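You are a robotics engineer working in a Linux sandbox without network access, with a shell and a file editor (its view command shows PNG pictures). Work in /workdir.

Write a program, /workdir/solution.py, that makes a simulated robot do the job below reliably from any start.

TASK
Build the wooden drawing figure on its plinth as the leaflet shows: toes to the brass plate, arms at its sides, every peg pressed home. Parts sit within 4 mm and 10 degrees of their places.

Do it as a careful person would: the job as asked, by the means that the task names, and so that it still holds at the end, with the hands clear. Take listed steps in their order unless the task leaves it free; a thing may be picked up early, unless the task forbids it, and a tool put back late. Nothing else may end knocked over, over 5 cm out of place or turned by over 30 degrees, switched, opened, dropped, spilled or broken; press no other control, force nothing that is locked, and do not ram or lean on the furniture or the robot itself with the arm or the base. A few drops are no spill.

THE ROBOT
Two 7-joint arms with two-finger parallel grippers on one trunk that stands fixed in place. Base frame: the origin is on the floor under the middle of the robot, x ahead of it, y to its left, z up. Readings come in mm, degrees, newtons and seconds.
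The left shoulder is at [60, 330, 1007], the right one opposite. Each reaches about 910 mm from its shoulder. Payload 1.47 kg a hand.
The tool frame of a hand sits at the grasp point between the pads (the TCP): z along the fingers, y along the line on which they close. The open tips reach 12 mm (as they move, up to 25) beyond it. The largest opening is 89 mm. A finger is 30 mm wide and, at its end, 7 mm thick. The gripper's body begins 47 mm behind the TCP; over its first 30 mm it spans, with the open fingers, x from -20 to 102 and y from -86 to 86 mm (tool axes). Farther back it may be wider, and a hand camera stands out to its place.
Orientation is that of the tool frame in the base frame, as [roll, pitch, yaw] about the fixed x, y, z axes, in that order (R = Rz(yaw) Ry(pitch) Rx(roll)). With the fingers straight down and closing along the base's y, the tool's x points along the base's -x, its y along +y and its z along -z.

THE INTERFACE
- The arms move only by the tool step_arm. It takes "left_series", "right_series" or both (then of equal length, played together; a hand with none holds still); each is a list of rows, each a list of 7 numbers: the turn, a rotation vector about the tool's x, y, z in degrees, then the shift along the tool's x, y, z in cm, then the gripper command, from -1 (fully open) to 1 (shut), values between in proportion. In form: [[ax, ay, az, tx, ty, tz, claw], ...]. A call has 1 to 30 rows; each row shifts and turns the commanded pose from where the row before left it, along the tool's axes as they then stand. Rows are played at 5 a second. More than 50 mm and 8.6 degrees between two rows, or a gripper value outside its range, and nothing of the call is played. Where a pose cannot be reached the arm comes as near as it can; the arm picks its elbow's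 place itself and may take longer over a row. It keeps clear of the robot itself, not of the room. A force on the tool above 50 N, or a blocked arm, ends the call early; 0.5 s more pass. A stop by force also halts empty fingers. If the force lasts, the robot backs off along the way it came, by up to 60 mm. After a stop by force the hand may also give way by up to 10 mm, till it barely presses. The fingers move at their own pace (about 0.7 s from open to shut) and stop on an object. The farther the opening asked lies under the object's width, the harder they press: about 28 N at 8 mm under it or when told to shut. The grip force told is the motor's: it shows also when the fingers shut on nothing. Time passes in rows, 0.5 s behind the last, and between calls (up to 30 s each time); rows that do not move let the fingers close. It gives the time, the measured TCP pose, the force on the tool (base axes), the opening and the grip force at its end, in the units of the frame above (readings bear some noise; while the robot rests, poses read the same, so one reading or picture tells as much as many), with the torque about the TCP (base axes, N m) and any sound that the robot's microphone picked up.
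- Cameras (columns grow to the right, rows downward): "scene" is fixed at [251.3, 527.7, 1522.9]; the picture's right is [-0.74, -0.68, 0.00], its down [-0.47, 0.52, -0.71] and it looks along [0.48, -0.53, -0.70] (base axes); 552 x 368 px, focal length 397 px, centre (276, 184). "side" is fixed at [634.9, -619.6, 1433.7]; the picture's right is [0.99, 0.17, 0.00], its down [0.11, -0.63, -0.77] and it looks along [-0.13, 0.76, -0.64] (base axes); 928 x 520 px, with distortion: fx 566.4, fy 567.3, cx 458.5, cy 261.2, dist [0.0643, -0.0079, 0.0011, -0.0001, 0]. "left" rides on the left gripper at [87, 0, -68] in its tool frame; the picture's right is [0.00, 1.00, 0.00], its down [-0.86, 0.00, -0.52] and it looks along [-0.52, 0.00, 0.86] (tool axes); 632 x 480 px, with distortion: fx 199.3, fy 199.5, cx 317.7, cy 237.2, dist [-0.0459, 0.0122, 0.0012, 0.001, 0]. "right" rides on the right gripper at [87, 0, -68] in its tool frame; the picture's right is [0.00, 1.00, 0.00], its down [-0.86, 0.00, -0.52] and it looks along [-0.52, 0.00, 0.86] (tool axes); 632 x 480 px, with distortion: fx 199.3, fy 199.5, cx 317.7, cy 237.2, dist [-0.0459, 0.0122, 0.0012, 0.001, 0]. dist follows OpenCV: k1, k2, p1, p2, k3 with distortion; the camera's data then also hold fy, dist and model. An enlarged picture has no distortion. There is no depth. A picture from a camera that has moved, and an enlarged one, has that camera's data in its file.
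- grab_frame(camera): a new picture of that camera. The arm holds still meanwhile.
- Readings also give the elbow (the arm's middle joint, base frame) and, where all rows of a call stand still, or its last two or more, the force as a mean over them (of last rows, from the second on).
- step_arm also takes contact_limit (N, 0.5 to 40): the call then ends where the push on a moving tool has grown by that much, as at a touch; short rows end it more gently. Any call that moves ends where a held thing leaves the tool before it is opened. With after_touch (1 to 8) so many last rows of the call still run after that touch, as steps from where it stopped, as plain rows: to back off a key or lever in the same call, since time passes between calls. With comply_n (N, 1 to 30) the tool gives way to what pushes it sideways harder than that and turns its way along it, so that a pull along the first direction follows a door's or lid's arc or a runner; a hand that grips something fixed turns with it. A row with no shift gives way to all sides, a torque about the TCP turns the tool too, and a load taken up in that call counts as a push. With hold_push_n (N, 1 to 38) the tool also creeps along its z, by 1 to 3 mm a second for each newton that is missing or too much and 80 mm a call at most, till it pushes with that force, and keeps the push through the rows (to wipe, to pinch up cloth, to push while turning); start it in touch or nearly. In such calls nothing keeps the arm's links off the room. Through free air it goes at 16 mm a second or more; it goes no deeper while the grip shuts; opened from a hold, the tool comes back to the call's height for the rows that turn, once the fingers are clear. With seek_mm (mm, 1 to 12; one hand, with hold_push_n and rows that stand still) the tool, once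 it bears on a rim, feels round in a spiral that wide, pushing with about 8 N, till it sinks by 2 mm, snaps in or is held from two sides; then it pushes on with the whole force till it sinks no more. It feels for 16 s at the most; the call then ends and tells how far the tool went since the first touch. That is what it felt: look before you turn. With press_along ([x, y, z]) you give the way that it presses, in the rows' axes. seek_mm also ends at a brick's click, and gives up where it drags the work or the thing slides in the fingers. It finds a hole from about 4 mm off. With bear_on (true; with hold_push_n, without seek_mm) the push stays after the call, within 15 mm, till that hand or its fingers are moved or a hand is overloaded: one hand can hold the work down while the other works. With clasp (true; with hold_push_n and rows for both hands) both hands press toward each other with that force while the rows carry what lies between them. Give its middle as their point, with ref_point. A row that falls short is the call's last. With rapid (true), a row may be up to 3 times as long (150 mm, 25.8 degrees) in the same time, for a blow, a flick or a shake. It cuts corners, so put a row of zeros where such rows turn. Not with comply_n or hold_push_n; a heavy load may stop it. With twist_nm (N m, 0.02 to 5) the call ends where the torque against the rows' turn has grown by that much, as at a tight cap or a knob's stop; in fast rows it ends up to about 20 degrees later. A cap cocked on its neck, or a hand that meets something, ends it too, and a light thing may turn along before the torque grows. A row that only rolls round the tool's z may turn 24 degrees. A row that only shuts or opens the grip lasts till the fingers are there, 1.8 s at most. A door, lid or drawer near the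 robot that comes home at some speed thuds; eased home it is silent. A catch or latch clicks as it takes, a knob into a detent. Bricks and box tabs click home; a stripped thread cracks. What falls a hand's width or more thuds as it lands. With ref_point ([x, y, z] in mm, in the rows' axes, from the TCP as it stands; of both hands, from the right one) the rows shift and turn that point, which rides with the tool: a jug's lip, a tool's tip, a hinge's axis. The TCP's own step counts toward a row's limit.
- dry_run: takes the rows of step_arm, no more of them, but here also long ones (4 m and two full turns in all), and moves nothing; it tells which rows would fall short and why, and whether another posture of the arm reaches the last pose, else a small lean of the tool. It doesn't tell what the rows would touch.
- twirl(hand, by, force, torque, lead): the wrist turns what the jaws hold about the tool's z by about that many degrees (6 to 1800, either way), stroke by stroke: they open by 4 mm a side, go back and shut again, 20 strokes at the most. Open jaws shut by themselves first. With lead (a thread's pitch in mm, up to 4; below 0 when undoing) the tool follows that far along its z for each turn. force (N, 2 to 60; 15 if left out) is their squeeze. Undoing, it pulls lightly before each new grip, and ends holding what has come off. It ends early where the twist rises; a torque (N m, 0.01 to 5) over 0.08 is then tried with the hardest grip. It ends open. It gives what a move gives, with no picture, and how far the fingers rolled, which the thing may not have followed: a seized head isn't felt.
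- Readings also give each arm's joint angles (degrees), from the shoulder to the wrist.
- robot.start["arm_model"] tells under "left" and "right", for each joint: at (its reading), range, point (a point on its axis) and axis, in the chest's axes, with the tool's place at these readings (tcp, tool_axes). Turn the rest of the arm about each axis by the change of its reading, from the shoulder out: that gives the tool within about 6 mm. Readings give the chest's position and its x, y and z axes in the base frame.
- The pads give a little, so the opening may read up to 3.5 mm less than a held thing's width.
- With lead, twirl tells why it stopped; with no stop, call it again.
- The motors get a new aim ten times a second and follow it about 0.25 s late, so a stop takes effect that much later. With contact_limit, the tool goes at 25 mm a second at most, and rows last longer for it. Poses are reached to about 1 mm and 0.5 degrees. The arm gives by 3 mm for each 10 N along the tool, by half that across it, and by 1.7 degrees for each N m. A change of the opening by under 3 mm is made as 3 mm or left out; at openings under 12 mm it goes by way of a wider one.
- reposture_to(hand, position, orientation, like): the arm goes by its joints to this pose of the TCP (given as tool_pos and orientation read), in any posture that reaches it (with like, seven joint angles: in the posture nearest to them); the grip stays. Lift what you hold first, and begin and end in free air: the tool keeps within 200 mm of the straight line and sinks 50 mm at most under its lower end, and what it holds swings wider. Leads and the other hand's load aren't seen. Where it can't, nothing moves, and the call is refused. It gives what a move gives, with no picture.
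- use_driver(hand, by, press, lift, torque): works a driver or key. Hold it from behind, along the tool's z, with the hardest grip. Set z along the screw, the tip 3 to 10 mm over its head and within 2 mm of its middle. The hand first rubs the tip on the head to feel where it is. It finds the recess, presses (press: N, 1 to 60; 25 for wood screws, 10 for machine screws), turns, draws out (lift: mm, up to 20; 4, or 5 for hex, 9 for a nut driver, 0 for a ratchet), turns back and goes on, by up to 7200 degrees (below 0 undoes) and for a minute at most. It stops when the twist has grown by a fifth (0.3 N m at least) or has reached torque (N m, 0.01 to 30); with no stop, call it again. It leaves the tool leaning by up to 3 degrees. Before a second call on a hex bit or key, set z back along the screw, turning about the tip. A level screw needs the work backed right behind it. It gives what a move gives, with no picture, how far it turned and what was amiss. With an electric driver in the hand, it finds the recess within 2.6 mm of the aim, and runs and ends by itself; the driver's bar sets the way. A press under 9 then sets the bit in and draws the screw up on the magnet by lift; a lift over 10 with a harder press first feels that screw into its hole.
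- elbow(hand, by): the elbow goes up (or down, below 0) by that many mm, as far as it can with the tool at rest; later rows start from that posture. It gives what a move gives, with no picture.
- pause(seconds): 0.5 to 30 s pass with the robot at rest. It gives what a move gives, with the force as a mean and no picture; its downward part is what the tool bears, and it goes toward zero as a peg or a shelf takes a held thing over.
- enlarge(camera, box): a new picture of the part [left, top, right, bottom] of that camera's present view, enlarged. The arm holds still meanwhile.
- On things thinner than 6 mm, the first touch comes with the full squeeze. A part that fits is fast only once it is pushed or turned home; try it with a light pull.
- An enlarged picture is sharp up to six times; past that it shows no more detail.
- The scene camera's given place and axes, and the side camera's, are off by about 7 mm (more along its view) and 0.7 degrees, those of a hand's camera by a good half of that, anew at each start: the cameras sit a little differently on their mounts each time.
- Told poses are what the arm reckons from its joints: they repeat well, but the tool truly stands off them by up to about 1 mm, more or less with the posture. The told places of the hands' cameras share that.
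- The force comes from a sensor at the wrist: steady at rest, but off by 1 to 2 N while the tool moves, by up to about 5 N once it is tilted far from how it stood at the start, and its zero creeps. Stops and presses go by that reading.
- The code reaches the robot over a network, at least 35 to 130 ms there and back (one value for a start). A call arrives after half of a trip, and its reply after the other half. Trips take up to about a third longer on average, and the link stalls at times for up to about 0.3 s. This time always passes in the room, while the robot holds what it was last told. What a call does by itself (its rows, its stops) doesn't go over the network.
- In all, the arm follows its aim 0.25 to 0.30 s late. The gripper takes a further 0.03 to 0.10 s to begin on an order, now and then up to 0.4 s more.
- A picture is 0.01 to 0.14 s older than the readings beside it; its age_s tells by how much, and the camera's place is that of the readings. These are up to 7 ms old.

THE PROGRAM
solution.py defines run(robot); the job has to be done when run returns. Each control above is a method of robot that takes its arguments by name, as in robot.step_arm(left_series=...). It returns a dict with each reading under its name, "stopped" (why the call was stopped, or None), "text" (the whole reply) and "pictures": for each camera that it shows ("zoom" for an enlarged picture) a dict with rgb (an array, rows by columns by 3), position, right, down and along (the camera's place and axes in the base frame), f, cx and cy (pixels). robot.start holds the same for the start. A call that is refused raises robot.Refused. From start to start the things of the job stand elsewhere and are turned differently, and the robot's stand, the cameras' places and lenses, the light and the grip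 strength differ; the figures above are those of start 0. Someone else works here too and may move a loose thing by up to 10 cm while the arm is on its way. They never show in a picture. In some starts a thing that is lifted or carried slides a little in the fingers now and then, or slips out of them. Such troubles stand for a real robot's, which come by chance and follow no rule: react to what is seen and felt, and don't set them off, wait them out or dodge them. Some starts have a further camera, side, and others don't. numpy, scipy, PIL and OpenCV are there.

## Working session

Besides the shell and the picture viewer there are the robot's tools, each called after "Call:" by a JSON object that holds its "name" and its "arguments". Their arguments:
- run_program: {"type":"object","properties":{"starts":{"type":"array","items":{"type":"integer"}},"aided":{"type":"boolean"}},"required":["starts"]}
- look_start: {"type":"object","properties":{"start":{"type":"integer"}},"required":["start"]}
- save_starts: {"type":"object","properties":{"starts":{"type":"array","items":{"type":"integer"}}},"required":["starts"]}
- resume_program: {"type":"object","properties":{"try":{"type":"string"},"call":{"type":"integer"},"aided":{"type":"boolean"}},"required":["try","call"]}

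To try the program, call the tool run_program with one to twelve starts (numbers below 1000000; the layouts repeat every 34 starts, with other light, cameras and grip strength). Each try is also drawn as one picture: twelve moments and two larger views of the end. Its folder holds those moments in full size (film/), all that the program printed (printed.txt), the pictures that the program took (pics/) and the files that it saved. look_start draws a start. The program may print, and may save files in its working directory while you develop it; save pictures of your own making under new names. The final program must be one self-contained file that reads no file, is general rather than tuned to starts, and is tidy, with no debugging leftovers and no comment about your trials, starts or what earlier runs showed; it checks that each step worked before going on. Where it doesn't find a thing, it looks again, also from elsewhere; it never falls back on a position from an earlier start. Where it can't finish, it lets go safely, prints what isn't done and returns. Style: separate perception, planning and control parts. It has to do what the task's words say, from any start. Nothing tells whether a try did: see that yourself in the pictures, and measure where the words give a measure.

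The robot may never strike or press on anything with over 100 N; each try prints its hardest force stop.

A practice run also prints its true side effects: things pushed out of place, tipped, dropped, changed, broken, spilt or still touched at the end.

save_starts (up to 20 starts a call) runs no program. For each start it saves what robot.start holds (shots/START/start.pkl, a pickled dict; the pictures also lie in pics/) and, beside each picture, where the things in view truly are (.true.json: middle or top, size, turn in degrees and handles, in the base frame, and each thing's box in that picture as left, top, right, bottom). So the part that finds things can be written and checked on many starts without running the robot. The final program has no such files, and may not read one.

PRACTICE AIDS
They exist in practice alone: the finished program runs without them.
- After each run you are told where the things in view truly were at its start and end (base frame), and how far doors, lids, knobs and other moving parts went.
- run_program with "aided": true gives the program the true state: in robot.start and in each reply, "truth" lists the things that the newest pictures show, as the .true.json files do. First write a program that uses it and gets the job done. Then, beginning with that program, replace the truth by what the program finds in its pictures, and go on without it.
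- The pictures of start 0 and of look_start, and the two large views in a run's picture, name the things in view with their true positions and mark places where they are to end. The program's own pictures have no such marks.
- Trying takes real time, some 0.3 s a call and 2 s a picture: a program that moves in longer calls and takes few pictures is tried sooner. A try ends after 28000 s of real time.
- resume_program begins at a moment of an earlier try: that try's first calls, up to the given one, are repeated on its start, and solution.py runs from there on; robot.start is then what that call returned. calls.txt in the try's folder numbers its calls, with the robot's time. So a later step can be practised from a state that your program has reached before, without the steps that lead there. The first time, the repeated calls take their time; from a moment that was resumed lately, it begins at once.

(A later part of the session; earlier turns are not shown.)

```bash
cd /workdir; cat src/00_head.py src/20_kit.py src/44_search.py
```

```text
"""Builds the wooden drawing figure on its plinth.

The file has four parts:
  models      shapes of the kit, of the grippers and of the arms
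  perception  finds and measures things by matching their outlines in the hand cameras' pictures
  planning    chooses grips, arm postures, viewpoints and free paths
  control     moves the arms, presses the pegs home and runs the job step by step

Lengths are in mm, angles in degrees, forces in N. A pose is a 4 x 4 matrix in the base frame.
"""
import bisect
import copy
import functools
import itertools
from dataclasses import dataclass, field

import cv2
import numpy as np
from scipy.spatial import ConvexHull
from scipy.spatial.transform import Rotation

X, Y, Z = np.eye(3)
SIDES = ("left", "right")
TABLE = 740.0
DOWN = np.diag([1.0, -1, -1])  # the tool with its fingers down and its camera away from the robot


def unit(v):
    return v / (np.linalg.norm(v, axis=-1, keepdims=True) + 1e-12)


def pose(rotation=None, position=None):
    result = np.eye(4)
    if rotation is not None:
        result[:3, :3] = rotation
    if position is not None:
        result[:3, 3] = position
    return result


def from_rotvec(vector):
    return cv2.Rodrigues(np.asarray(vector, float))[0]


def to_rotvec(rotation):
    return Rotation.from_matrix(rotation).as_rotvec()


def turn(axis, degrees):
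    return from_rotvec(unit(np.asarray(axis, float)) * np.radians(degrees))


def turn_onto(a, b):
    """The smallest rotation that takes direction a to direction b."""
    axis = np.cross(a, b)
    if np.linalg.norm(axis) < 1e-9:
        axis = np.cross(a, X if abs(a[0]) < 0.9 else Y)
    return turn(axis, angle_between(a, b))


def angle_between(a, b):
    return np.degrees(np.arccos(np.clip(np.sum(unit(a) * unit(b), axis=-1), -1, 1)))


def bearing(degrees, elevation=0.0):
    a, e = np.radians(degrees), np.radians(elevation)
    return np.array([np.cos(a) * np.cos(e), np.sin(a) * np.cos(e), np.sin(e)])


def heading(frame):
    return np.degrees(np.arctan2(frame[1, 0], frame[0, 0]))


def lean(frame):
    return angle_between(frame[:3, 2], Z)


def place(frame, points):
    return np.asarray(points, float) @ frame[:3, :3].T + frame[:3, 3]


def inverse(frame):
    return pose(frame[:3, :3].T, -frame[:3, :3].T @ frame[:3, 3])


def shifted(frame, shift):
    return pose(frame[:3, :3], frame[:3, 3] + shift)


def swung(frame, centre, degrees):
    """A pose after a turn about the upright through a point."""
    return pose(turn(Z, degrees), centre) @ shifted(frame, -centre)


def apart(a, b):
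    """Distance and angle between two poses."""
    return np.linalg.norm(a[:3, 3] - b[:3, 3]), np.degrees(np.linalg.norm(to_rotvec(a[:3, :3].T @ b[:3, :3])))


def other(side):
    return SIDES[1 - SIDES.index(side)]



# The parts have their origin where the peg leaves the wood, and z upward as they stand in the figure.
def peg(at=(0, 0)):
    return turned([(-PEG, 1.8), (1.15 - PEG, 3.0), (0, 3.0)], at, (True, False))


def hole(z, at=(0, 0), chamfer=0.9):
    return oval(3.15, 3.15, 16), at, z - chamfer


def sphere(radius, middle, bottom=None, top=None):
    limits = [np.arcsin((z - middle) / radius) if z is not None else end for z, end in ((bottom, -1.45), (top, 1.45))]
    return [(middle + radius * np.sin(a), radius * np.cos(a)) for a in np.linspace(*limits, 9)]


def limb(name, levels, ball_radius, ball_middle, height):
    return Shape(name, [turned(levels, ends=(True, False)),
                        turned(sphere(ball_radius, ball_middle, levels[-1][0], height), ends=(False, True)), peg()],
                 [hole(height)], symmetry=0)


def flattened(levels, ratio):
    return turned([(z, radius, radius * ratio) for z, radius in levels])


TOE = np.array([(4.6, -30.4), (6.6, -27.7), (9.0, -16.8), (7.4, -4.5)])
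FOOT = Shape("foot", [
    turned([(0, 7.2), (2, 8.6), (9, 8.15), (11.1, 6.2)], ends=(True, False)),
    turned(sphere(8.05, 16.9, 11.1, 22), ends=(False, True)),
    rounded(np.concatenate([TOE, TOE[::-1] * [-1, 1]]), 0.4, 8.65, 0.8), peg()], [hole(22)])
SHIN = limb("shin", [(0, 5.3), (1.3, 6.3), (36.9, 9.8), (47, 9.1), (50.5, 6.9)], 9.55, 56.9, 64)
THIGH = limb("thigh", [(0, 7.05), (2.3, 9.3), (39.2, 13.1), (48, 12.3), (50.6, 8.9)], 11.55, 58, 66)
PELVIS = Shape("pelvis", [flattened([(0, 23), (2.9, 27.8), (14, 27.3), (30.3, 21.6), (34, 18.4)], 0.635),
                          peg((16, 0)), peg((-16, 0))], [hole(34)], symmetry=2)
WAIST = Shape("waist ball", [turned(sphere(14.05, 10, 0, 20)), peg()], [hole(20)], symmetry=0)
CHEST = Shape("chest", [flattened([(0, 15.2), (3, 18.6), (42, 27.6), (51, 27.3), (54, 25.1)], 0.607)],
              [hole(54), hole(54, (18, 0)), hole(54, (-18, 0))], symmetry=2)
NECK = Shape("neck", [turned([(0, 6.05), (2, 7.5), (12, 7.0), (15, 6.4)]), peg()], [hole(15)], symmetry=0)
HEAD = Shape("head", [turned([(0, 6), (5, 10), (10, 12), (15, 13.2), (22, 14), (28, 13), (33, 9.5), (36, 5), (37.3, 0.5)]),
                      peg()], symmetry=0)
SHOULDER = (20, 0)  # where an arm's ball and limb lie, beside its peg
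ARM = Shape("arm", [
    turned(sphere(9.8, 1.2), SHOULDER),
    rounded(rectangle(11.9, 6.7) + (5.3, 0), 0, 8.3, 2.2),
    turned([(-59.7, 6.1), (-23.4, 8.2), (-6, 6.7)], SHOULDER, (False, False)),
    turned([(-108, 4.7), (-76.6, 7.0), (-59.7, 6.6)], SHOULDER, (False, False)),
    turned([(-135, 2.2, 4.2), (-121.6, 3.9, 7.7), (-108, 2.0, 4.8)], SHOULDER, (True, False)), peg()])

# The plinth, the boards and the leaflet have their origin on the table. The brass plate lies toward -y.
PLINTH_TOP, BOARD_TOP, RACK_TOP, RACK = 18.0, 17.0, 163.0, (0, 66.2)
LEG_PLACES = [(FOOT, 40, -48.5), (FOOT, -40, -48.5), (SHIN, -40, 0), (SHIN, 40, 55), (THIGH, -40, 55), (THIGH, 40, 0)]
TRUNK_PLACES = [(WAIST, -55, -58), (NECK, 0, -58), (HEAD, 55, -58), (PELVIS, -40, 0), (CHEST, 45, 0)]
PLINTH = Shape("plinth", [rounded(rectangle(60.2, 50.2), 1, PLINTH_TOP, 1), block(61.2, 51.1, 0, 3)],
               [hole(PLINTH_TOP, (16, 0), 0.6), hole(PLINTH_TOP, (-16, 0), 0.6),
                (rectangle(22.4, 5.7), (0, -42.7), PLINTH_TOP + 0.3)], spacing=2.5)
LEG_BOARD = Shape("leg board", [block(85.1, 85.1, 0, BOARD_TOP - 0.3)], [hole(BOARD_TOP, at, 0.3) for _, *at in LEG_PLACES],
                  spacing=4)
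TRUNK_BOARD = Shape("trunk board", [
    block(85.1, 85.1, 0, BOARD_TOP - 0.3), block(6.8, 7.8, BOARD_TOP, RACK_TOP - 13, RACK),
    block(26.2, 8.5, RACK_TOP - 13, RACK_TOP, RACK), block(31, 6.7, 76, 84.5, RACK)],
    [hole(BOARD_TOP, at, 0.3) for shape, *at in TRUNK_PLACES if shape is not PELVIS], spacing=4)
LEAFLET = Shape("leaflet", [Piece([(0, rectangle(210.5, 96)), (265, rectangle(210.5, 2) + (0, 55))])], spacing=8)
BASES = (PLINTH, LEG_BOARD, TRUNK_BOARD)


def seat(x, y, z, degrees=0):
    return pose(turn(Z, degrees), (x, y, z))


# Where the parts come, on the two boards.
PACKING = ([(shape, LEG_BOARD, seat(x, y, BOARD_TOP)) for shape, x, y in LEG_PLACES]
           + [(shape, TRUNK_BOARD, seat(x, y, BOARD_TOP)) for shape, x, y in TRUNK_PLACES]
           + [(ARM, TRUNK_BOARD, seat(x, RACK[1], RACK_TOP, degrees)) for x, degrees in ((18, 0), (-18, 180))])


@dataclass(eq=False)
class Step:
    """One place of the figure."""
    name: str
    shape: Shape
    seat: np.ndarray  # the part's pose on the plinth
    bearers: tuple  # the places that it is pressed into


# In the order of the leaflet.
STEPS = [
    Step("left foot", FOOT, seat(16, 0, 18), ("plinth",)),
    Step("right foot", FOOT, seat(-16, 0, 18), ("plinth",)),
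    Step("left shin", SHIN, seat(16, 0, 40), ("left foot",)),
    Step("right shin", SHIN, seat(-16, 0, 40), ("right foot",)),
    Step("left thigh", THIGH, seat(16, 0, 104), ("left shin",)),
    Step("right thigh", THIGH, seat(-16, 0, 104), ("right shin",)),
    Step("pelvis", PELVIS, seat(0, 0, 170), ("left thigh", "right thigh")),
    Step("waist ball", WAIST, seat(0, 0, 204), ("pelvis",)),
    Step("chest", CHEST, seat(0, 0, 224), ("waist ball",)),
    Step("neck", NECK, seat(0, 0, 278), ("chest",)),
    Step("left arm", ARM, seat(18, 0, 278), ("chest",)),
    Step("right arm", ARM, seat(-18, 0, 278, 180), ("chest",)),
    Step("head", HEAD, seat(0, 0, 293), ("neck",))]


class Ground:
    """Several views laid onto level planes, with their tones taken relative to those of the table."""

    CORNER, CELL, SIZE = np.array([340.0, -680.0]), 2.0, (320, 680)
    HEIGHTS = TABLE + np.array([9, 15, 23, 33, 45])

    def __init__(self, views):
        self.views = views
        self.cells = self.CORNER + self.CELL * np.moveaxis(np.indices(self.SIZE), 0, -1)
        points = self._plane(TABLE)[::4, ::4]
        self.table_tones = []
        for view in views:
            colours = sample(view.colours, view.project(points))[view.shows(points)]
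            self.table_tones.append(np.median(colours[colours[:, 1] >= np.percentile(colours[:, 1], 65)], axis=0))

    def _plane(self, z):
        return np.dstack([self.cells, np.full(self.SIZE, z)])

    def _layers(self, images, z):
        points = self._plane(z)
        layers = np.array([sample(image, view.project(points)) for view, image in zip(self.views, images)])
        layers[~np.array([view.shows(points, 1) for view in self.views])] = np.nan
        return layers

    def tones(self, z):
        """The median over the views; black where none shows the place."""
        layers = np.sort(self._layers([view.colours - tone for view, tone in zip(self.views, self.table_tones)], z), axis=0)
        counts = np.isfinite(layers).sum(0, keepdims=True)
        return np.nan_to_num(np.take_along_axis(layers, np.maximum(counts - 1, 0) // 2, 0)[0], nan=-2)

    def rectangles(self, feature, half_x, half_y, headings, count):
        """The best places for a rectangle that is full of a feature while its surroundings are not."""
        feature, cell = cv2.resize(feature, None, fx=0.5, fy=0.5, interpolation=cv2.INTER_AREA), 2 * self.CELL
        reach = int((np.hypot(half_x, half_y) + 30) / cell)
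        offsets = cell * np.moveaxis(np.mgrid[-reach:reach + 1, -reach:reach + 1], 0, -1)
        scores = []
        for angle in headings:
            outside = (np.abs(offsets @ turn(Z, angle)[:2, :2]) - (half_x, half_y)).max(-1)
            inner, ring = np.clip(0.5 - outside / cell, 0, 1), np.clip(2.5 - np.abs(outside - 9) / cell, 0, 1)
            scores.append(cv2.filter2D(feature, -1, inner / inner.sum() - ring / ring.sum()))
        scores, middles = np.array(scores), self.cells[::2, ::2] + self.CELL / 2
        for _ in range(count):
            n, row, column = np.unravel_index(np.argmax(scores), scores.shape)
            yield pose(turn(Z, headings[n]), [*middles[row, column], TABLE])
            scores[:, np.linalg.norm(middles - middles[row, column], axis=-1) < 0.9 * (half_x + half_y)] = -1

    def lightness(self, known):
        """For each of several heights, how much lighter than the table the wood is there, leaving out what is known."""
        images = []
        for view, tone in zip(self.views, self.table_tones):
            light, hue, green = cv2.split(view.colours - np.float32(tone))
            wooden = (np.abs(green) < 0.3) & (light > -0.6) & ((hue > -0.5 * tone[1]) | (light > 0.1))
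            weight = cv2.GaussianBlur(np.float32(wooden), (0, 0), 25) + 0.05
            image = np.where(wooden, light - cv2.GaussianBlur(light * wooden, (0, 0), 25) / weight, -0.15)
            image = np.clip(image, -0.3, 0.3).astype(np.float32)
            for thing in known + view.grippers:
                for hull in thing.shape.hulls[(1 + (thing.shape is PLINTH)) * (thing.shape in BASES):]:
                    corners = place(thing.pose, hull.corners)
                    if place(inverse(view.frame), corners)[:, 2].min() > 20:
                        cv2.fillConvexPoly(image, cv2.convexHull(np.int32(view.project(corners))), np.nan)
            images.append(image)
        layers = [self._layers(images, z) for z in self.HEIGHTS]
        return [(np.nansum(layer, 0) - 0.02) / (np.isfinite(layer).sum(0) + 0.7) for layer in layers]

    def blobs(self, lightness, width):
        """The middles of light patches of about a given width, the clearest first."""
        sigma = 0.3 * width / self.CELL
        response = np.array([cv2.GaussianBlur(layer, (0, 0), sigma) - cv2.GaussianBlur(layer, (0, 0), 2 * sigma)
                             for layer in lightness], np.float32)
        best = response.max(0)
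        size = 2 * int(0.3 * width / self.CELL) + 1
        rows, columns = np.nonzero((best == cv2.dilate(best, np.ones((size, size), np.uint8))) & (best > 0.01))
        points = np.c_[self.cells[rows, columns], self.HEIGHTS[response.argmax(0)[rows, columns]] - 5]
        return points[np.argsort(-best[rows, columns])]


def spread_directions(count):
    n = np.arange(count) + 0.5
    z, angle = 1 - 2 * n / count, n * np.pi * (3 - np.sqrt(5))
    return np.c_[np.sqrt(1 - z ** 2) * np.cos(angle), np.sqrt(1 - z ** 2) * np.sin(angle), z]


class Templates:
    """The outlines of one shape from all sides, to find it near a place however it is turned."""

    POINTS, BINS, WINDOW = 40, 12, 8

    def __init__(self, shape):
        self.shape, self.cell = shape, max(1.2, shape.radius / 15)
        self.directions = spread_directions(300)
        self.points, self.tangents = np.zeros((2, len(self.directions), self.POINTS, 3))
        for n, direction in enumerate(self.directions):
            points, tangents, _ = outline(shape, shape.middle + 1000 * direction, 150)
            chosen = np.linspace(0, len(points) - 1, self.POINTS).astype(int)
            self.points[n], self.tangents[n] = points[chosen] - shape.middle, tangents[chosen]
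        spins = np.radians(np.arange(0, 360 / shape.symmetry, 15) if shape.symmetry else [0])
        axes = np.array([turn_onto(Z, axis) for axis in spread_directions(220 if shape.symmetry else 400)])
        self.rotations = (axes[:, None] @ about(2, spins)).reshape(-1, 3, 3)
        self.rest = -(self.rotations[:, 2] @ (shape.corners - shape.middle).T).min(1)

    @classmethod
    @functools.cache
    def of(cls, shape):
        return cls(shape)

    def _responses(self, view, centre, axes, known):
        """For each direction, how clearly an edge shows in each cell of a small map around a place."""
        half = int(self.shape.radius / self.cell) + self.WINDOW + 2
        size, fine = 2 * half + 1, 2 * int(np.ceil(view.scale(centre) * self.cell / 2))

        def grid(factor):
            steps = ((np.arange(size * factor) + 0.5) / factor - 0.5 - half) * self.cell
            return centre + steps[:, None, None] * axes[1] + steps[:, None] * axes[0]

        colours = cv2.resize(sample(view.colours, view.project(grid(fine))), (2 * size,) * 2, interpolation=cv2.INTER_AREA)
        tensor = edge_tensor(colours - cv2.GaussianBlur(colours, (0, 0), 2.5), 0.7)
        cells = grid(1).reshape(-1, 3)
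        unseen = hidden(cells + 6 * axes[2], view.eye, known + view.grippers, 1.0) | ~view.shows(cells)
        responses = []
        for angle in np.arange(self.BINS) * np.pi / self.BINS:
            strength = cv2.dilate(edge_strength(tensor, np.cos(angle), np.sin(angle)), np.ones((2, 2), np.uint8))[1::2, 1::2]
            responses.append(np.where(unseen.reshape(size, size), 0.3, strength ** 2 / (strength ** 2 + 0.02 ** 2)))
        return np.uint8(255 * np.array(responses)), half

    def _scores(self, view, centre, known):
        """For each rotation and each shift across the line of sight, how well the outline matches."""
        sight = unit(view.eye - centre)
        axes = turn_onto(Z, sight).T
        responses, half = self._responses(view, centre, axes, known)
        nearest = np.argmax(sight @ self.rotations @ self.directions.T, axis=1)
        onto = np.swapaxes(axes[:2] @ self.rotations, 1, 2)
        cells = np.round(self.points[nearest] @ onto / self.cell).astype(int) + half - self.WINDOW
        along = self.tangents[nearest] @ onto
        bins = np.round(np.arctan2(along[..., 0], -along[..., 1]) / np.pi * self.BINS).astype(int) % self.BINS
        windows = np.lib.stride_tricks.sliding_window_view(responses, (2 * self.WINDOW + 1,) * 2, (1, 2))
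        scores = np.zeros((len(cells), *windows.shape[-2:]), np.uint16)
        for n in range(self.POINTS):
            scores += windows[bins[:, n], cells[:, n, 1], cells[:, n, 0]]
        return scores / np.float32(255 * self.POINTS), axes

    def guesses(self, centre, views, known, count):
        """The likeliest poses near a place, all different, each with its score."""
        maps = [self._scores(view, centre, known) for view in views]
        promising = np.argsort(-sum(scores.max((1, 2)) for scores, _ in maps))[:200]
        shifts = np.moveaxis(np.mgrid[-7:8, -7:8, -4:5], 0, -1).reshape(-1, 3)
        total = 0
        for scores, axes in maps:
            columns, rows = np.clip(np.round(axes[:2] @ shifts.T).astype(int) + self.WINDOW, 0, 2 * self.WINDOW)
            total = total + scores[promising][:, rows, columns] / len(maps)
        middles = centre + shifts * self.cell
        total[middles[:, 2] < TABLE + self.rest[promising, None] - 2 * self.cell] = 0
        found = []
        for n in np.argsort(-total.max(1)):
            rotation, middle = self.rotations[promising[n]], middles[np.argmax(total[n])]
            frame = pose(rotation, middle - rotation @ self.shape.middle)
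            if all(unlike(self.shape, frame, taken)[1] > 28 for _, taken in found):
                found.append((float(total[n].max()), frame))
            if len(found) == count:
                break
        return found


def likenesses(shape, frame, near):
    """The poses in which a shape looks as it does in a given one; of a round shape's, the nearest to another pose."""
    if shape.symmetry:
        return [frame @ pose(turn(Z, 360 * n / shape.symmetry)) for n in range(shape.symmetry)]
    return [pose(turn_onto(near[:3, 2], frame[:3, 2]) @ near[:3, :3], frame[:3, 3])]


def unlike(shape, a, b):
    """How far a shape's middle is shifted, and by what angle it is turned, between two poses."""
    return (np.linalg.norm(place(a, shape.middle) - place(b, shape.middle)),
            min(apart(like, b)[1] for like in likenesses(shape, a, b)))


def best_views(point, views, known, count):
    """The views that show a place largest, with nothing known in the way."""
    probes = point + 8 * np.array([X, -X, Y, -Y, Z])
    shares = [(view.shows(probes, 10) & ~hidden(probes, view.eye, known + view.grippers, 0)).mean() for view in views]
    ranked = sorted(zip(shares, views), key=lambda pair: -pair[0] * pair[1].scale(point))
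    return [view for share, view in ranked if share > 0.5][:count]


def toppled(thing):
    """The pose nearby in which a thing lies lowest on a level top."""
    tilts = np.radians(np.moveaxis(np.mgrid[-9:10, -9:10, :1], 0, -1).reshape(-1, 3))
    rotations = Rotation.from_rotvec(tilts).as_matrix() @ thing.pose[:3, :3]
    heights = -(rotations[:, 2] @ (thing.shape.corners - thing.shape.middle).T).min(1)
    rotation = rotations[np.argmin(heights + 1.5 * np.linalg.norm(tilts, axis=1))]
    return pose(rotation, thing.middle - rotation @ thing.shape.middle)


def match_near(shape, centre, views, known, close=False, expected=()):
    """The pose near a place in which a shape best fits the views, as a thing, with its agreement.

    Close views show the arm's own error, so they are fitted too. Expected poses are tried beside the likeliest."""
    views = best_views(centre, views, known, 5)

    def fit(frame, tilt=90.0):
        thing, trial = Thing(shape, frame), [copy.copy(view) for view in views]
        ties = [Rest(thing), Tie(thing, frame, (50, 50, 50, tilt, tilt, 90), axes=frame[:3, :3].T)]
        Adjustment([thing], trial, known, ties, trial if close else ()).run((4, 3, 2.5, 2, 2, 1.5, 1.2, 1, 1), 80)
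        return agreement(thing, trial, known, 0.6), thing

    guesses = Templates.of(shape).guesses(centre, views[:4], known, 5) if views else []
    frames = [*expected, *(frame for score, frame in guesses if score > max(0.45, 0.88 * guesses[0][0]))]
    best = max(map(fit, frames), key=lambda pair: pair[0], default=(0.0, None))
    if best[0] > 0.3:
        best = max(best, fit(toppled(best[1]), 0.5), key=lambda pair: pair[0])
    return best
```

```bash
cd /workdir; cat src/42_fit.py src/46_scene.py
```

```text
def outline(shape, eye, count, in_view=None):
    """Samples of the edges of a shape that show from an eye in its own frame: points, directions and their spacing."""
    rays = unit(eye - shape.points)
    a, b = np.sum(shape.face_a * rays, axis=1), np.sum(shape.face_b * rays, axis=1)
    rim = a * b < 0
    chosen = np.nonzero(rim | shape.creased & (np.minimum(a, b) > 0.2))[0]
    if in_view is not None:
        chosen = chosen[in_view(shape.points[chosen])]
    if len(chosen) < 6:
        return np.zeros((0, 3)), np.zeros((0, 3)), 1.0
    weights = shape.lengths[chosen] * np.linalg.norm(np.cross(shape.tangents[chosen], rays[chosen]), axis=1)
    total = np.cumsum(weights * np.where(rim[chosen] | shape.marked[chosen], 1, 0.6))
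    count = int(min(count, total[-1] / 0.8 + 1))
    chosen = chosen[np.searchsorted(total, (np.arange(count) + 0.5) * total[-1] / count)]
    for n, hull in enumerate(shape.hulls):
        entry, leave = hull.span(shape.points[chosen], rays[chosen], 0.15)
        chosen = chosen[(shape.owners[chosen] == n) | (entry >= leave) | (leave < 0.6)]
    round_rim = unit(np.cross(shape.face_a[chosen] + shape.face_b[chosen], rays[chosen]))
    return shape.points[chosen], np.where(shape.creased[chosen, None], shape.tangents[chosen], round_rim), total[-1] / count


class Trace:
    """The edges of one thing that one view should show."""

    def __init__(self, thing, view, others, count=150):
        self.thing, self.view = thing, view
        points, tangents, self.spacing = outline(thing.shape, place(inverse(thing.pose), view.eye), count,
                                                 lambda points: view.shows(place(thing.pose, points)))
        world = place(thing.pose, points)
        keep = ~hidden(world, view.eye, [cover for cover in others if cover is not thing], 0.3)
        if thing.shape.name != "fingers":
            keep[keep] = ~hidden(world[keep], view.eye, view.grippers, 1.0)
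        self.points, self.tangents = points[keep], tangents[keep]

    def __len__(self):
        return len(self.points)

    def search(self, reach):
        """For each sample: its normal in the picture, and the offset and clearness of the best edge within reach (px)."""
        view, frame = self.view, self.thing.pose
        pixels = view.project(place(frame, self.points))
        along = unit(view.project(place(frame, self.points + 0.1 * self.tangents)) - pixels)
        normals = along[:, ::-1] * [1, -1]
        step = max(0.5, reach / 24)
        offsets = np.arange(-int(reach / step) - 1, int(reach / step) + 2) * step
        line = pixels[:, None] + offsets[:, None] * normals[:, None]
        tensor = sum(sample(view.tensor, line + side * along[:, None]) for side in (-1.2, 0, 1.2)) / 3
        strength = edge_strength(tensor, normals[:, :1], normals[:, 1:])
        before, middle, after = strength[:, :-2], strength[:, 1:-1], strength[:, 2:]
        clearness = np.where((middle >= before) & (middle > after), middle ** 2 / (middle ** 2 + (2 * view.grain) ** 2), 0)
        best = np.argmax(clearness * middle ** 0.3 * np.exp(-(offsets[1:-1] / reach) ** 2), axis=1)
        before, middle, after, clearness = (v[np.arange(len(best)), best] for v in (before, middle, after, clearness))
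        fraction = np.clip(0.5 * (before - after) / np.minimum(before - 2 * middle + after, -1e-9), -0.5, 0.5)
        return normals, offsets[best + 1] + step * fraction, clearness

    def equations(self, reach):
        """How the offsets change with the thing's and with the camera's pose; the offsets; their weights."""
        view, scale = self.view, self.view.scale(self.thing.middle)
        reach = max(reach * scale, 1.5)
        normals, offsets, clearness = self.search(reach)
        world = place(self.thing.pose, self.points)
        local = place(inverse(view.frame), world)
        slope = np.c_[normals, -np.sum(normals * local[:, :2], axis=1) / local[:, 2]] * view.f / local[:, 2:]
        pull = slope @ view.frame[:3, :3].T
        share = min(1, self.spacing / 3, 30 / len(self))  # neighbouring samples have much the same errors
        weights = share * clearness / (1 + (3 * offsets / reach) ** 2) / (0.4 ** 2 + (0.25 * scale) ** 2)
        return (np.c_[pull, np.cross(world - self.thing.middle, pull)], -np.c_[slope, np.cross(local, slope)],
                offsets, weights)

    def matches(self, tolerance):
        """For each sample, from 0 to 1, how well the picture bears it out."""
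        tolerance = np.hypot(tolerance * self.view.scale(self.thing.middle), 0.7)
        _, offsets, clearness = self.search(1.6 * tolerance)
        return clearness * np.exp(-0.5 * (offsets / tolerance) ** 4)


def traces(things, views, others, count=150):
    found = [Trace(thing, view, others, count) for thing in things for view in views
             if view.shows(thing.middle, -thing.shape.radius * view.scale(thing.middle))]
    return [trace for trace in found if len(trace) > 5]


def agreement(thing, views, others, tolerance=0.5):
    """The share of a thing's edges that the pictures bear out; things that hardly show get little."""
    found = [trace.matches(tolerance) for trace in traces([thing], views, others)]
    return float(sum(matches.sum() for matches in found) / (sum(map(len, found)) + 8))


@dataclass
class Tie:
    """What is known of a thing's pose beforehand: a pose on a parent (or in the room), and its play along own axes."""
    thing: Thing
    expected: np.ndarray
    play: tuple  # three lengths and three angles
    parent: Thing = None
    axes: np.ndarray = field(default_factory=lambda: np.eye(3))  # those of the play, in the expected frame

    def equations(self):
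        expected = self.expected if self.parent is None else self.parent.pose @ self.expected
        at = self.thing.pose[:3, 3]
        error = np.r_[expected[:3, 3] - at, to_rotvec(expected[:3, :3] @ self.thing.pose[:3, :3].T)]
        weigh = np.kron(np.eye(2), (expected[:3, :3] @ self.axes).T) / np.r_[self.play[:3], np.radians(self.play[3:])][:, None]
        blocks = [(self.thing, 1)] + ([] if self.parent is None else [(self.parent, -1)])
        return [(thing, sign * weigh @ carried(at - thing.middle)) for thing, sign in blocks], weigh @ error


@dataclass
class Rest:
    """A loose thing lies with its lowest point on the table or on a board."""
    thing: Thing

    def equations(self):
        corners = place(self.thing.pose, self.thing.shape.corners)
        lowest = corners[np.argmin(corners[:, 2])]
        level = TABLE + BOARD_TOP * (lowest[2] > TABLE + BOARD_TOP / 2)
        return [(self.thing, carried(lowest - self.thing.middle)[2:3] / 0.3)], np.array([level - lowest[2]]) / 0.3


def carried(lever):
    """How a shift and a turn of a body move a frame at the end of a lever."""
    result = np.eye(6)
    result[:3, 3:] = np.cross(lever, np.eye(3))
    return result


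class Adjustment:
    """Moves things, and within their play the cameras, till the models' edges lie on the pictures' edges."""

    ARM_PLAY = np.r_[[1.0] * 3, np.radians([0.12] * 3)]
    MOUNT_PLAY = np.r_[[3.0] * 3, np.radians([0.35] * 3)]

    def __init__(self, things, views, others=(), ties=(), loose_views=(), landmarks=(), fingers=()):
        """Landmarks are matched but stay put. With fingers, each with its own view, the cameras' mounts are fitted too."""
        self.shown, self.views, self.fingers = [*things, *landmarks], list(views), list(fingers)
        self.covers = self.shown + [thing for thing in others if thing not in self.shown]
        self.things = [*things, *(tie.thing for tie, _ in fingers)]
        self.ties = [*ties, *(tie for tie, _ in fingers)]
        self.cameras = [(view, self.ARM_PLAY) for view in loose_views] + [(view.mount, self.MOUNT_PLAY) for _, view in fingers]
        unknowns = self.things + [camera for camera, _ in self.cameras]
        self.columns = {unknown: slice(6 * n, 6 * n + 6) for n, unknown in enumerate(unknowns)}
        self.size = 6 * len(unknowns)

    def run(self, reaches=(3, 2, 1.5, 1, 0.8, 0.8), count=150):
        for n, reach in enumerate(reaches):
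            if n % 3 == 0:
                found = traces(self.shown, self.views, self.covers, count)
                fingers = [Trace(tie.thing, view, [], 300) for tie, view in self.fingers]
            self._step([(trace, reach) for trace in found] + [(trace, min(reach, 1.5)) for trace in fingers])
        return self

    def _step(self, found):
        self.matrix, self.vector = np.zeros((self.size, self.size)), np.zeros(self.size)
        for trace, reach in found:
            by_thing, by_camera, offsets, weights = trace.equations(reach)
            root = np.sqrt(weights)[:, None]
            self._add([(trace.thing, by_thing * root), (trace.view, by_camera * root),
                       (trace.view.mount, by_camera * root)], offsets * root[:, 0])
        for tie in self.ties:
            self._add(*tie.equations())
        for camera, play in self.cameras:
            self._add([(camera, np.diag(1 / play))], -np.r_[camera.correction[:3, 3], to_rotvec(camera.correction[:3, :3])] / play)
        for thing in self.things:
            self._add([(thing, np.diag([1, 1, 1] + [thing.shape.radius] * 3) / 4)], np.zeros(6))
        change = np.linalg.solve(self.matrix, self.vector)
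        for thing in self.things:
            shift, spin = np.split(change[self.columns[thing]], 2)
            rotation = from_rotvec(spin) @ thing.pose[:3, :3]
            thing.pose = pose(rotation, thing.middle + shift - rotation @ thing.shape.middle)
        for camera, _ in self.cameras:
            shift, spin = np.split(change[self.columns[camera]], 2)
            camera.correction = camera.correction @ pose(from_rotvec(spin), shift)

    def _add(self, blocks, errors):
        blocks = [(self.columns[unknown], block) for unknown, block in blocks if unknown in self.columns]
        for rows, a in blocks:
            self.vector[rows] += a.T @ errors
            for columns, b in blocks:
                self.matrix[rows, columns] += a.T @ b


def tie_of(thing):
    """What is known of a thing's pose from the way in which it stands."""
    if thing.shape in BASES or thing.shape is LEAFLET:
        return Tie(thing, seat(*thing.pose[:2, 3], TABLE, heading(thing.pose)), (30, 30, 0.2, 0.05, 0.05, 20))
    if thing.base is None:
        return Tie(thing, thing.pose.copy(), (3, 3, 3, 6, 6, 6))
    play = 0.4 + 0.003 * thing.seat[2, 3] if thing.shape.pegs else 3
    swing = 10 if thing.shape.swings or thing.shape.symmetry and thing.base.shape is not PLINTH else 0.5
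    return Tie(thing, thing.seat, (play, play, 0.6, 1.2, 1.2, swing), thing.base)


def settle(things, views, others=(), reaches=(3, 2, 1.5, 1, 0.8, 0.8), **freedoms):
    return Adjustment(things, views, others, [tie_of(thing) for thing in things], **freedoms).run(reaches)


def recheck(part, views, others):
    """Refits a loose part close to where it was seen before, and gives its agreement."""
    tilt, covers, trials = 3 if part.base is None else 1, [thing for thing in others if thing is not part], []
    for shift in (0 * X, 4 * X, -4 * X, 4 * Y, -4 * Y):
        trial = Thing(part.shape, shifted(part.pose, shift))
        tie = Tie(trial, trial.pose, (2.5, 2.5, 0.6, tilt, tilt, 6), axes=part.pose[:3, :3].T)
        Adjustment([trial], views, covers, [tie]).run((4, 3, 2, 1.5, 1, 0.8))
        trials.append((agreement(trial, views, covers, 0.6), trial.pose))
        if trials[0][0] > 0.65:
            break
    score, part.pose = max(trials, key=lambda trial: trial[0] + 0.05 * (trial is trials[0]))
    return score


def fit_held(part, tool, views, others, landmarks=()):
    """Refits a part in the fingers, where it may have slid, and gives its agreement in the view that shows it worst.

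    That is None where all the views show too little of it. The first view sets the frame.
    One view alone hardly tells how far off the part is, so that stays as expected."""
    sight, corrections = unit(part.middle - place(tool, EYE)), [view.correction for view in views]
    axes = np.stack([np.cross(tool[:3, 1], sight), tool[:3, 1], sight], 1)

    def fit(frame, slide, reaches):
        for view, correction in zip(views, corrections):
            view.correction = correction
        trial = Thing(part.shape, frame)
        play = slide * np.array([1, 0.3, 1 if len(views) > 1 else 0.15, 1, 2, 1])
        tie = Tie(trial, frame.copy(), play, axes=frame[:3, :3].T @ axes)
        Adjustment([trial], views, others, [tie], views[1:], landmarks).run(reaches, 100)
        score = np.mean([agreement(trial, [view], others, 0.8) for view in views])
        return score, trial.pose, [view.correction for view in views]

    found = [fit(part.pose, 2, (4, 3, 2, 1.5, 1, 0.8))]
    if found[0][0] < 0.65 and any(len(trace) > 20 for trace in traces([part], views, others)):
        pinch = tool @ pose(None, 16 * Z)
        shifts = [0 * Z, -6 * Z] + [6 * Z, 6 * sight, -6 * sight] * (len(views) > 1)
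        for angle, shift in [(angle, 0 * Z) for angle in (-14, 14, -28, 28)] + [(0, shift) for shift in shifts]:
            moved = shifted(pinch @ pose(turn(Y, angle)) @ inverse(pinch) @ part.pose, shift)
            found.append(fit(moved, 5, (6, 5, 4, 3, 2, 1.5, 1, 0.8, 0.8)))
    _, part.pose, corrections = max(found, key=lambda trial: trial[0] + 0.07 * (trial is found[0]))
    for view, correction in zip(views, corrections):
        view.correction = correction
    return min((trace.matches(0.8).mean() for trace in traces([part], views, others) if len(trace) > 20), default=None)


def fit_figure(scene, views, carried=()):
    """Refits the figure, and parts that are carried over it, to close views. The first view sets the frame."""
    plinth, parts = scene.plinth, list(scene.figure.values())[1:]
    ties = [Tie(plinth, plinth.pose.copy(), (1.5, 1.5, 0.4, 0.05, 0.05, 1))] + [tie_of(part) for part in parts]
    ties += [Tie(part, part.pose.copy(), (1, 1, 1, 1.5, 1.5, 1.5)) for part in carried]
    Adjustment([plinth, *parts, *carried], views, scene.things(), ties, views[1:]).run((4, 3, 2.5, 2, 1.5, 1.2, 1, 0.8, 0.8))


def fit_seated(part, views, others, landmarks):
    """Refits a part of the figure, which may have swung round on its peg, and gives its agreement."""
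    covers, trials = [thing for thing in others if thing is not part], []
    for swing in (0, -14, 14, -28, 28) if part.shape.swings else (0,):
        spin, copies = seat(0, 0, 0, swing), [copy.copy(view) for view in views]
        trial = Thing(part.shape, part.pose @ spin, part.base, part.seat @ spin)
        settle([trial], copies, covers, loose_views=copies, landmarks=landmarks)
        trials.append((agreement(trial, copies, covers, 0.6), trial.pose))
    score, part.pose = max(trials, key=lambda trial: trial[0] + 0.04 * (trial is trials[0]))
    return score


def fit_mount(tie, view):
    """Fits a camera's mount to a view of the hand's own fingers."""
    trials = []
    for shift in itertools.product(np.linspace(-5, 5, 5), repeat=2):
        tie.thing.pose, view.mount.correction = tie.expected, pose(None, (*shift, 0))
        Adjustment([], [], fingers=[(tie, view)]).run((1.5, 1.5, 1.5, 1, 0.8))
        trials.append((agreement(tie.thing, [view], [], 0.3), tie.thing.pose, view.mount.correction))
    _, tie.thing.pose, view.mount.correction = max(trials, key=lambda trial: trial[0])


def align(view, landmarks, others):
    """Fits a view to things whose places are known."""
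    Adjustment([], [view], others, loose_views=[view], landmarks=landmarks).run((5, 4, 3, 2.5, 2, 1.5))


def overlap(a, b):
    """How deeply two things reach into each other."""
    if np.linalg.norm(a.middle - b.middle) > a.shape.radius + b.shape.radius:
        return 0.0
    points = place(inverse(b.pose) @ a.pose, np.vstack([a.shape.skin[::3], a.shape.middle]))
    return max(hull.depth(points).max() for hull in b.shape.hulls)


class Scene:
    """All that is known to be on the table."""

    def __init__(self, plinth, boards, leaflet):
        self.plinth, self.boards, self.leaflet = plinth, boards, leaflet
        self.figure = {"plinth": plinth}  # the places of the figure that are filled
        self.loose = []
        self.held = []  # the kinds of the parts that are in the hands

    def things(self, without=()):
        everything = [*self.figure.values(), *self.boards, *self.loose, self.leaflet]
        return [thing for thing in everything if thing is not None and thing not in without]

    def front(self):
        """The x from which on there is surely table: where the boards begin."""
        return float(np.mean([board.middle[0] for board in self.boards])) - 85

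    def target(self, step):
        """Where the part of a step belongs: upright, facing as the plinth does, over the holes of its bearers."""
        bearers = [self.figure[name] for name in step.bearers]
        frames = [bearer.pose if bearer is self.plinth else bearer.pose @ inverse(bearer.seat) for bearer in bearers]
        return pose((self.plinth.pose @ step.seat)[:3, :3], np.mean([place(frame, step.seat[:3, 3]) for frame in frames], 0))

    def expected(self, step):
        """The part of a step as it should stand."""
        return Thing(step.shape, self.target(step), self.plinth, step.seat)

    def askew(self, step, part):
        """The angle by which a part in the place of a step has to be turned about its peg."""
        angles = [heading(self.target(step) @ inverse(frame)) for frame in likenesses(step.shape, part.pose, part.pose)]
        return min(angles, key=abs) if step.shape.swings else 0.0

    def missing(self):
        """The kinds of the parts that are neither built in nor seen, the largest first."""
        shapes = [step.shape for step in STEPS]
        for shape in [thing.shape for thing in self.things()] + self.held:
            if shape in shapes:
                shapes.remove(shape)
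        return sorted(shapes, key=lambda shape: -shape.radius)


class Survey:
    """Reads a scene from pictures of the whole table."""

    ROUGH = (14, 10, 8, 6, 4, 3, 2, 2, 1.5)
    GREY, BROWN, PAPER = (-0.25, -0.49, -0.1), (-0.5, -0.02, -0.18), (0.2, -0.33, -0.09)  # tones, against the table's
    LIKELY, FOUND, SURE = 0.33, 0.42, 0.66  # agreements

    def __init__(self, views):
        self.views, self.ground = views, Ground(views)
        self.tones = self.ground.tones(TABLE + BOARD_TOP)

    @staticmethod
    def _like(tones, tone):
        return np.float32(np.exp(-0.5 * np.sum(((tones - tone) / (0.25, 0.15, 0.07)) ** 2, axis=-1)))

    def _best(self, shape, frames, others=()):
        """The best fitting of several guesses, with its agreement."""
        things = [Thing(shape, frame) for frame in frames]
        for thing in things:
            settle([thing], self.views, others, self.ROUGH)
        return max(((agreement(thing, self.views, others, 1.0), thing) for thing in things), key=lambda pair: pair[0])

    def fixtures(self, fingers):
        """The plinth, the boards and the leaflet. With views of the fingers, the cameras' mounts are refined too."""
        slabs = [Thing(LEG_BOARD, frame) for frame in self.ground.rectangles(self._like(self.tones, self.GREY), 85, 85, range(0, 90, 3), 2)]
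        settle(slabs, self.views, reaches=self.ROUGH, fingers=fingers)
        turns = [pose(turn(Z, angle)) for angle in range(0, 360, 90)]
        racks = [max((Thing(TRUNK_BOARD, slab.pose @ quarter) for quarter in turns), key=self._rack_agreement) for slab in slabs]
        trunk = max(racks, key=self._rack_agreement)
        legs = max((Thing(LEG_BOARD, slabs[1 - racks.index(trunk)].pose @ quarter) for quarter in turns), key=self._filling)
        boards = [board for board in (legs, trunk) if agreement(board, self.views, [], 1.5) > 0.4]
        score, plinth = self._best(PLINTH, map(self._toward_plate, self.ground.rectangles(
            self._like(self.tones, self.BROWN), 60, 50, range(0, 180, 4), 2)), boards)
        if score < 0.4 or len(boards) < 2:
            return None
        return Scene(plinth, boards, self._best(LEAFLET, [self._paper_frame()], boards)[1])

    def _paper_frame(self):
        """The pose of the leaflet in which paper shows just within the borders of its face, and none just beyond them."""
        foot, top = LEAFLET.pieces[0].rings[:, 0]
        sides = [(foot + share * (top - foot)) * (sign, 1, 1) for share in np.linspace(0.05, 0.6, 6) for sign in (1, -1)]
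        borders = np.array(sides + [foot * (share, 1, 1) for share in np.linspace(-0.9, 0.9, 12)])
        inward = 8 * np.array([-np.sign(point[0]) * X for point in sides] + [unit(top - foot)] * 12)
        probes = np.concatenate([borders + inward, borders - inward * (1, 1, 0)])
        places = np.moveaxis(np.mgrid[700:980:6, -400:401:8, TABLE:TABLE + 1], 0, -1).reshape(-1, 3)
        papers = [cv2.GaussianBlur(self._like(view.colours - tone, self.PAPER), (0, 0), 2)
                  for view, tone in zip(self.views, self.ground.table_tones)]
        options = []
        for angle in range(-111, -68, 3):
            points, scores = places[:, None] + probes @ turn(Z, angle).T, 0
            for view, paper in zip(self.views, papers):
                within, beyond = np.split(sample(paper, view.project(points)), 2, axis=1)
                scores += ((within - beyond) * view.shows(points[:, len(borders):])).sum(1)
            options.append((scores.max(), seat(*places[np.argmax(scores)], angle)))
        return max(options, key=lambda option: option[0])[1]

    def _rack_agreement(self, board):
        arms = [Thing(shape, board.pose @ where) for shape, _, where in PACKING if shape is ARM]
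        return agreement(board, self.views, arms, 2.0)

    def _filling(self, board):
        """How well the holes of a board and the parts that should stand in them show."""
        parts = [Thing(shape, board.pose @ where) for shape, base, where in PACKING if base is board.shape]
        return agreement(board, self.views, [], 1.2) + 0.1 * sum(agreement(part, self.views, [], 1.5) for part in parts)

    def _toward_plate(self, frame):
        """Of the plinth's two ways round, that with the light brass plate at its front."""
        def brassiness(candidate):
            plate = place(candidate, [(x, y, 0) for x in range(-18, 19, 3) for y in (-45, -42, -39)])
            tones = sample(self.tones, (plate[None, :, 1::-1] - Ground.CORNER[::-1]) / Ground.CELL)[0]
            return np.mean(tones @ [1, 0.5, 1])

        return max((frame, frame @ pose(turn(Z, 180))), key=brassiness)

    def seated(self, shape, base, where, known):
        """The part in a seat, if the pictures show it there."""
        views = best_views(place(base.pose @ where, shape.middle), self.views, [], 6)
        for swing in (0, -25, 25, -50, 50) if shape.swings else (0,):
            part = Thing(shape, base.pose @ where @ seat(0, 0, 0, swing), base, where @ seat(0, 0, 0, swing))
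            settle([part], views, known, (3, 2, 1.5, 1.5, 1, 1))
            distance, angle = apart(part.pose, base.pose @ part.seat)
            score = agreement(part, views, known, 0.8)
            if score > self.FOUND and distance < 6 and lean(part.pose) < 6:
                part.seat = inverse(base.pose) @ seat(*place(base.pose, where[:3, 3]), heading(part.pose))
                return part
        return None

    def known_parts(self, scene, before, pressed):
        """Enters the parts that stand in the figure or on the boards, and those that still lie where they did before.

        Gives the parts that lay about before and do not show there now."""
        for step in STEPS:
            if step.name in pressed:
                scene.figure[step.name] = Thing(step.shape, scene.plinth.pose @ step.seat, scene.plinth, step.seat)
            elif before is not None and pressed.issuperset(step.bearers):
                part = self.seated(step.shape, scene.plinth, step.seat, scene.things())
                scene.figure.update({step.name: part} if part else {})
        lying = [part for part in before.loose if part.base is None] if before else []
        scene.loose += [part for part in lying if recheck(Thing(part.shape, part.pose), self.views, scene.things()) > self.FOUND]
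        for shape, base_shape, where in PACKING:
            if shape in scene.missing():
                board = next(board for board in scene.boards if board.shape is base_shape)
                scene.loose += filter(None, [self.seated(shape, board, where, scene.things())])
        return [part for part in lying if part not in scene.loose]

    def strays(self, scene, depth):
        """Guesses at the parts that lie about, the best first, from so many light patches for each kind."""
        lightness = self.ground.lightness(scene.things())
        known, wanted, guesses = scene.things(), scene.missing(), []
        for shape in dict.fromkeys(wanted):
            blobs = (blob for blob in self.ground.blobs(lightness, shape.girth) if not covered(blob, known))
            for blob in itertools.islice(blobs, depth):
                score, part = match_near(shape, blob, self.views, known) if shape in wanted else (0, None)
                if score > self.LIKELY and all(overlap(part, thing) < 4 for thing in known):
                    guesses.append((score, part))
                    if score > self.SURE:
                        known.append(part)
                        wanted.remove(shape)
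        distinct = []
        for _, part in sorted(guesses, key=lambda guess: -guess[0]):
            if all(overlap(part, taken) < 4 for taken in distinct):
                distinct.append(part)
        return distinct


def covered(point, things):
    return any(hull.depth(place(inverse(thing.pose), point)) > 0 for thing in things for hull in thing.shape.hulls)
```

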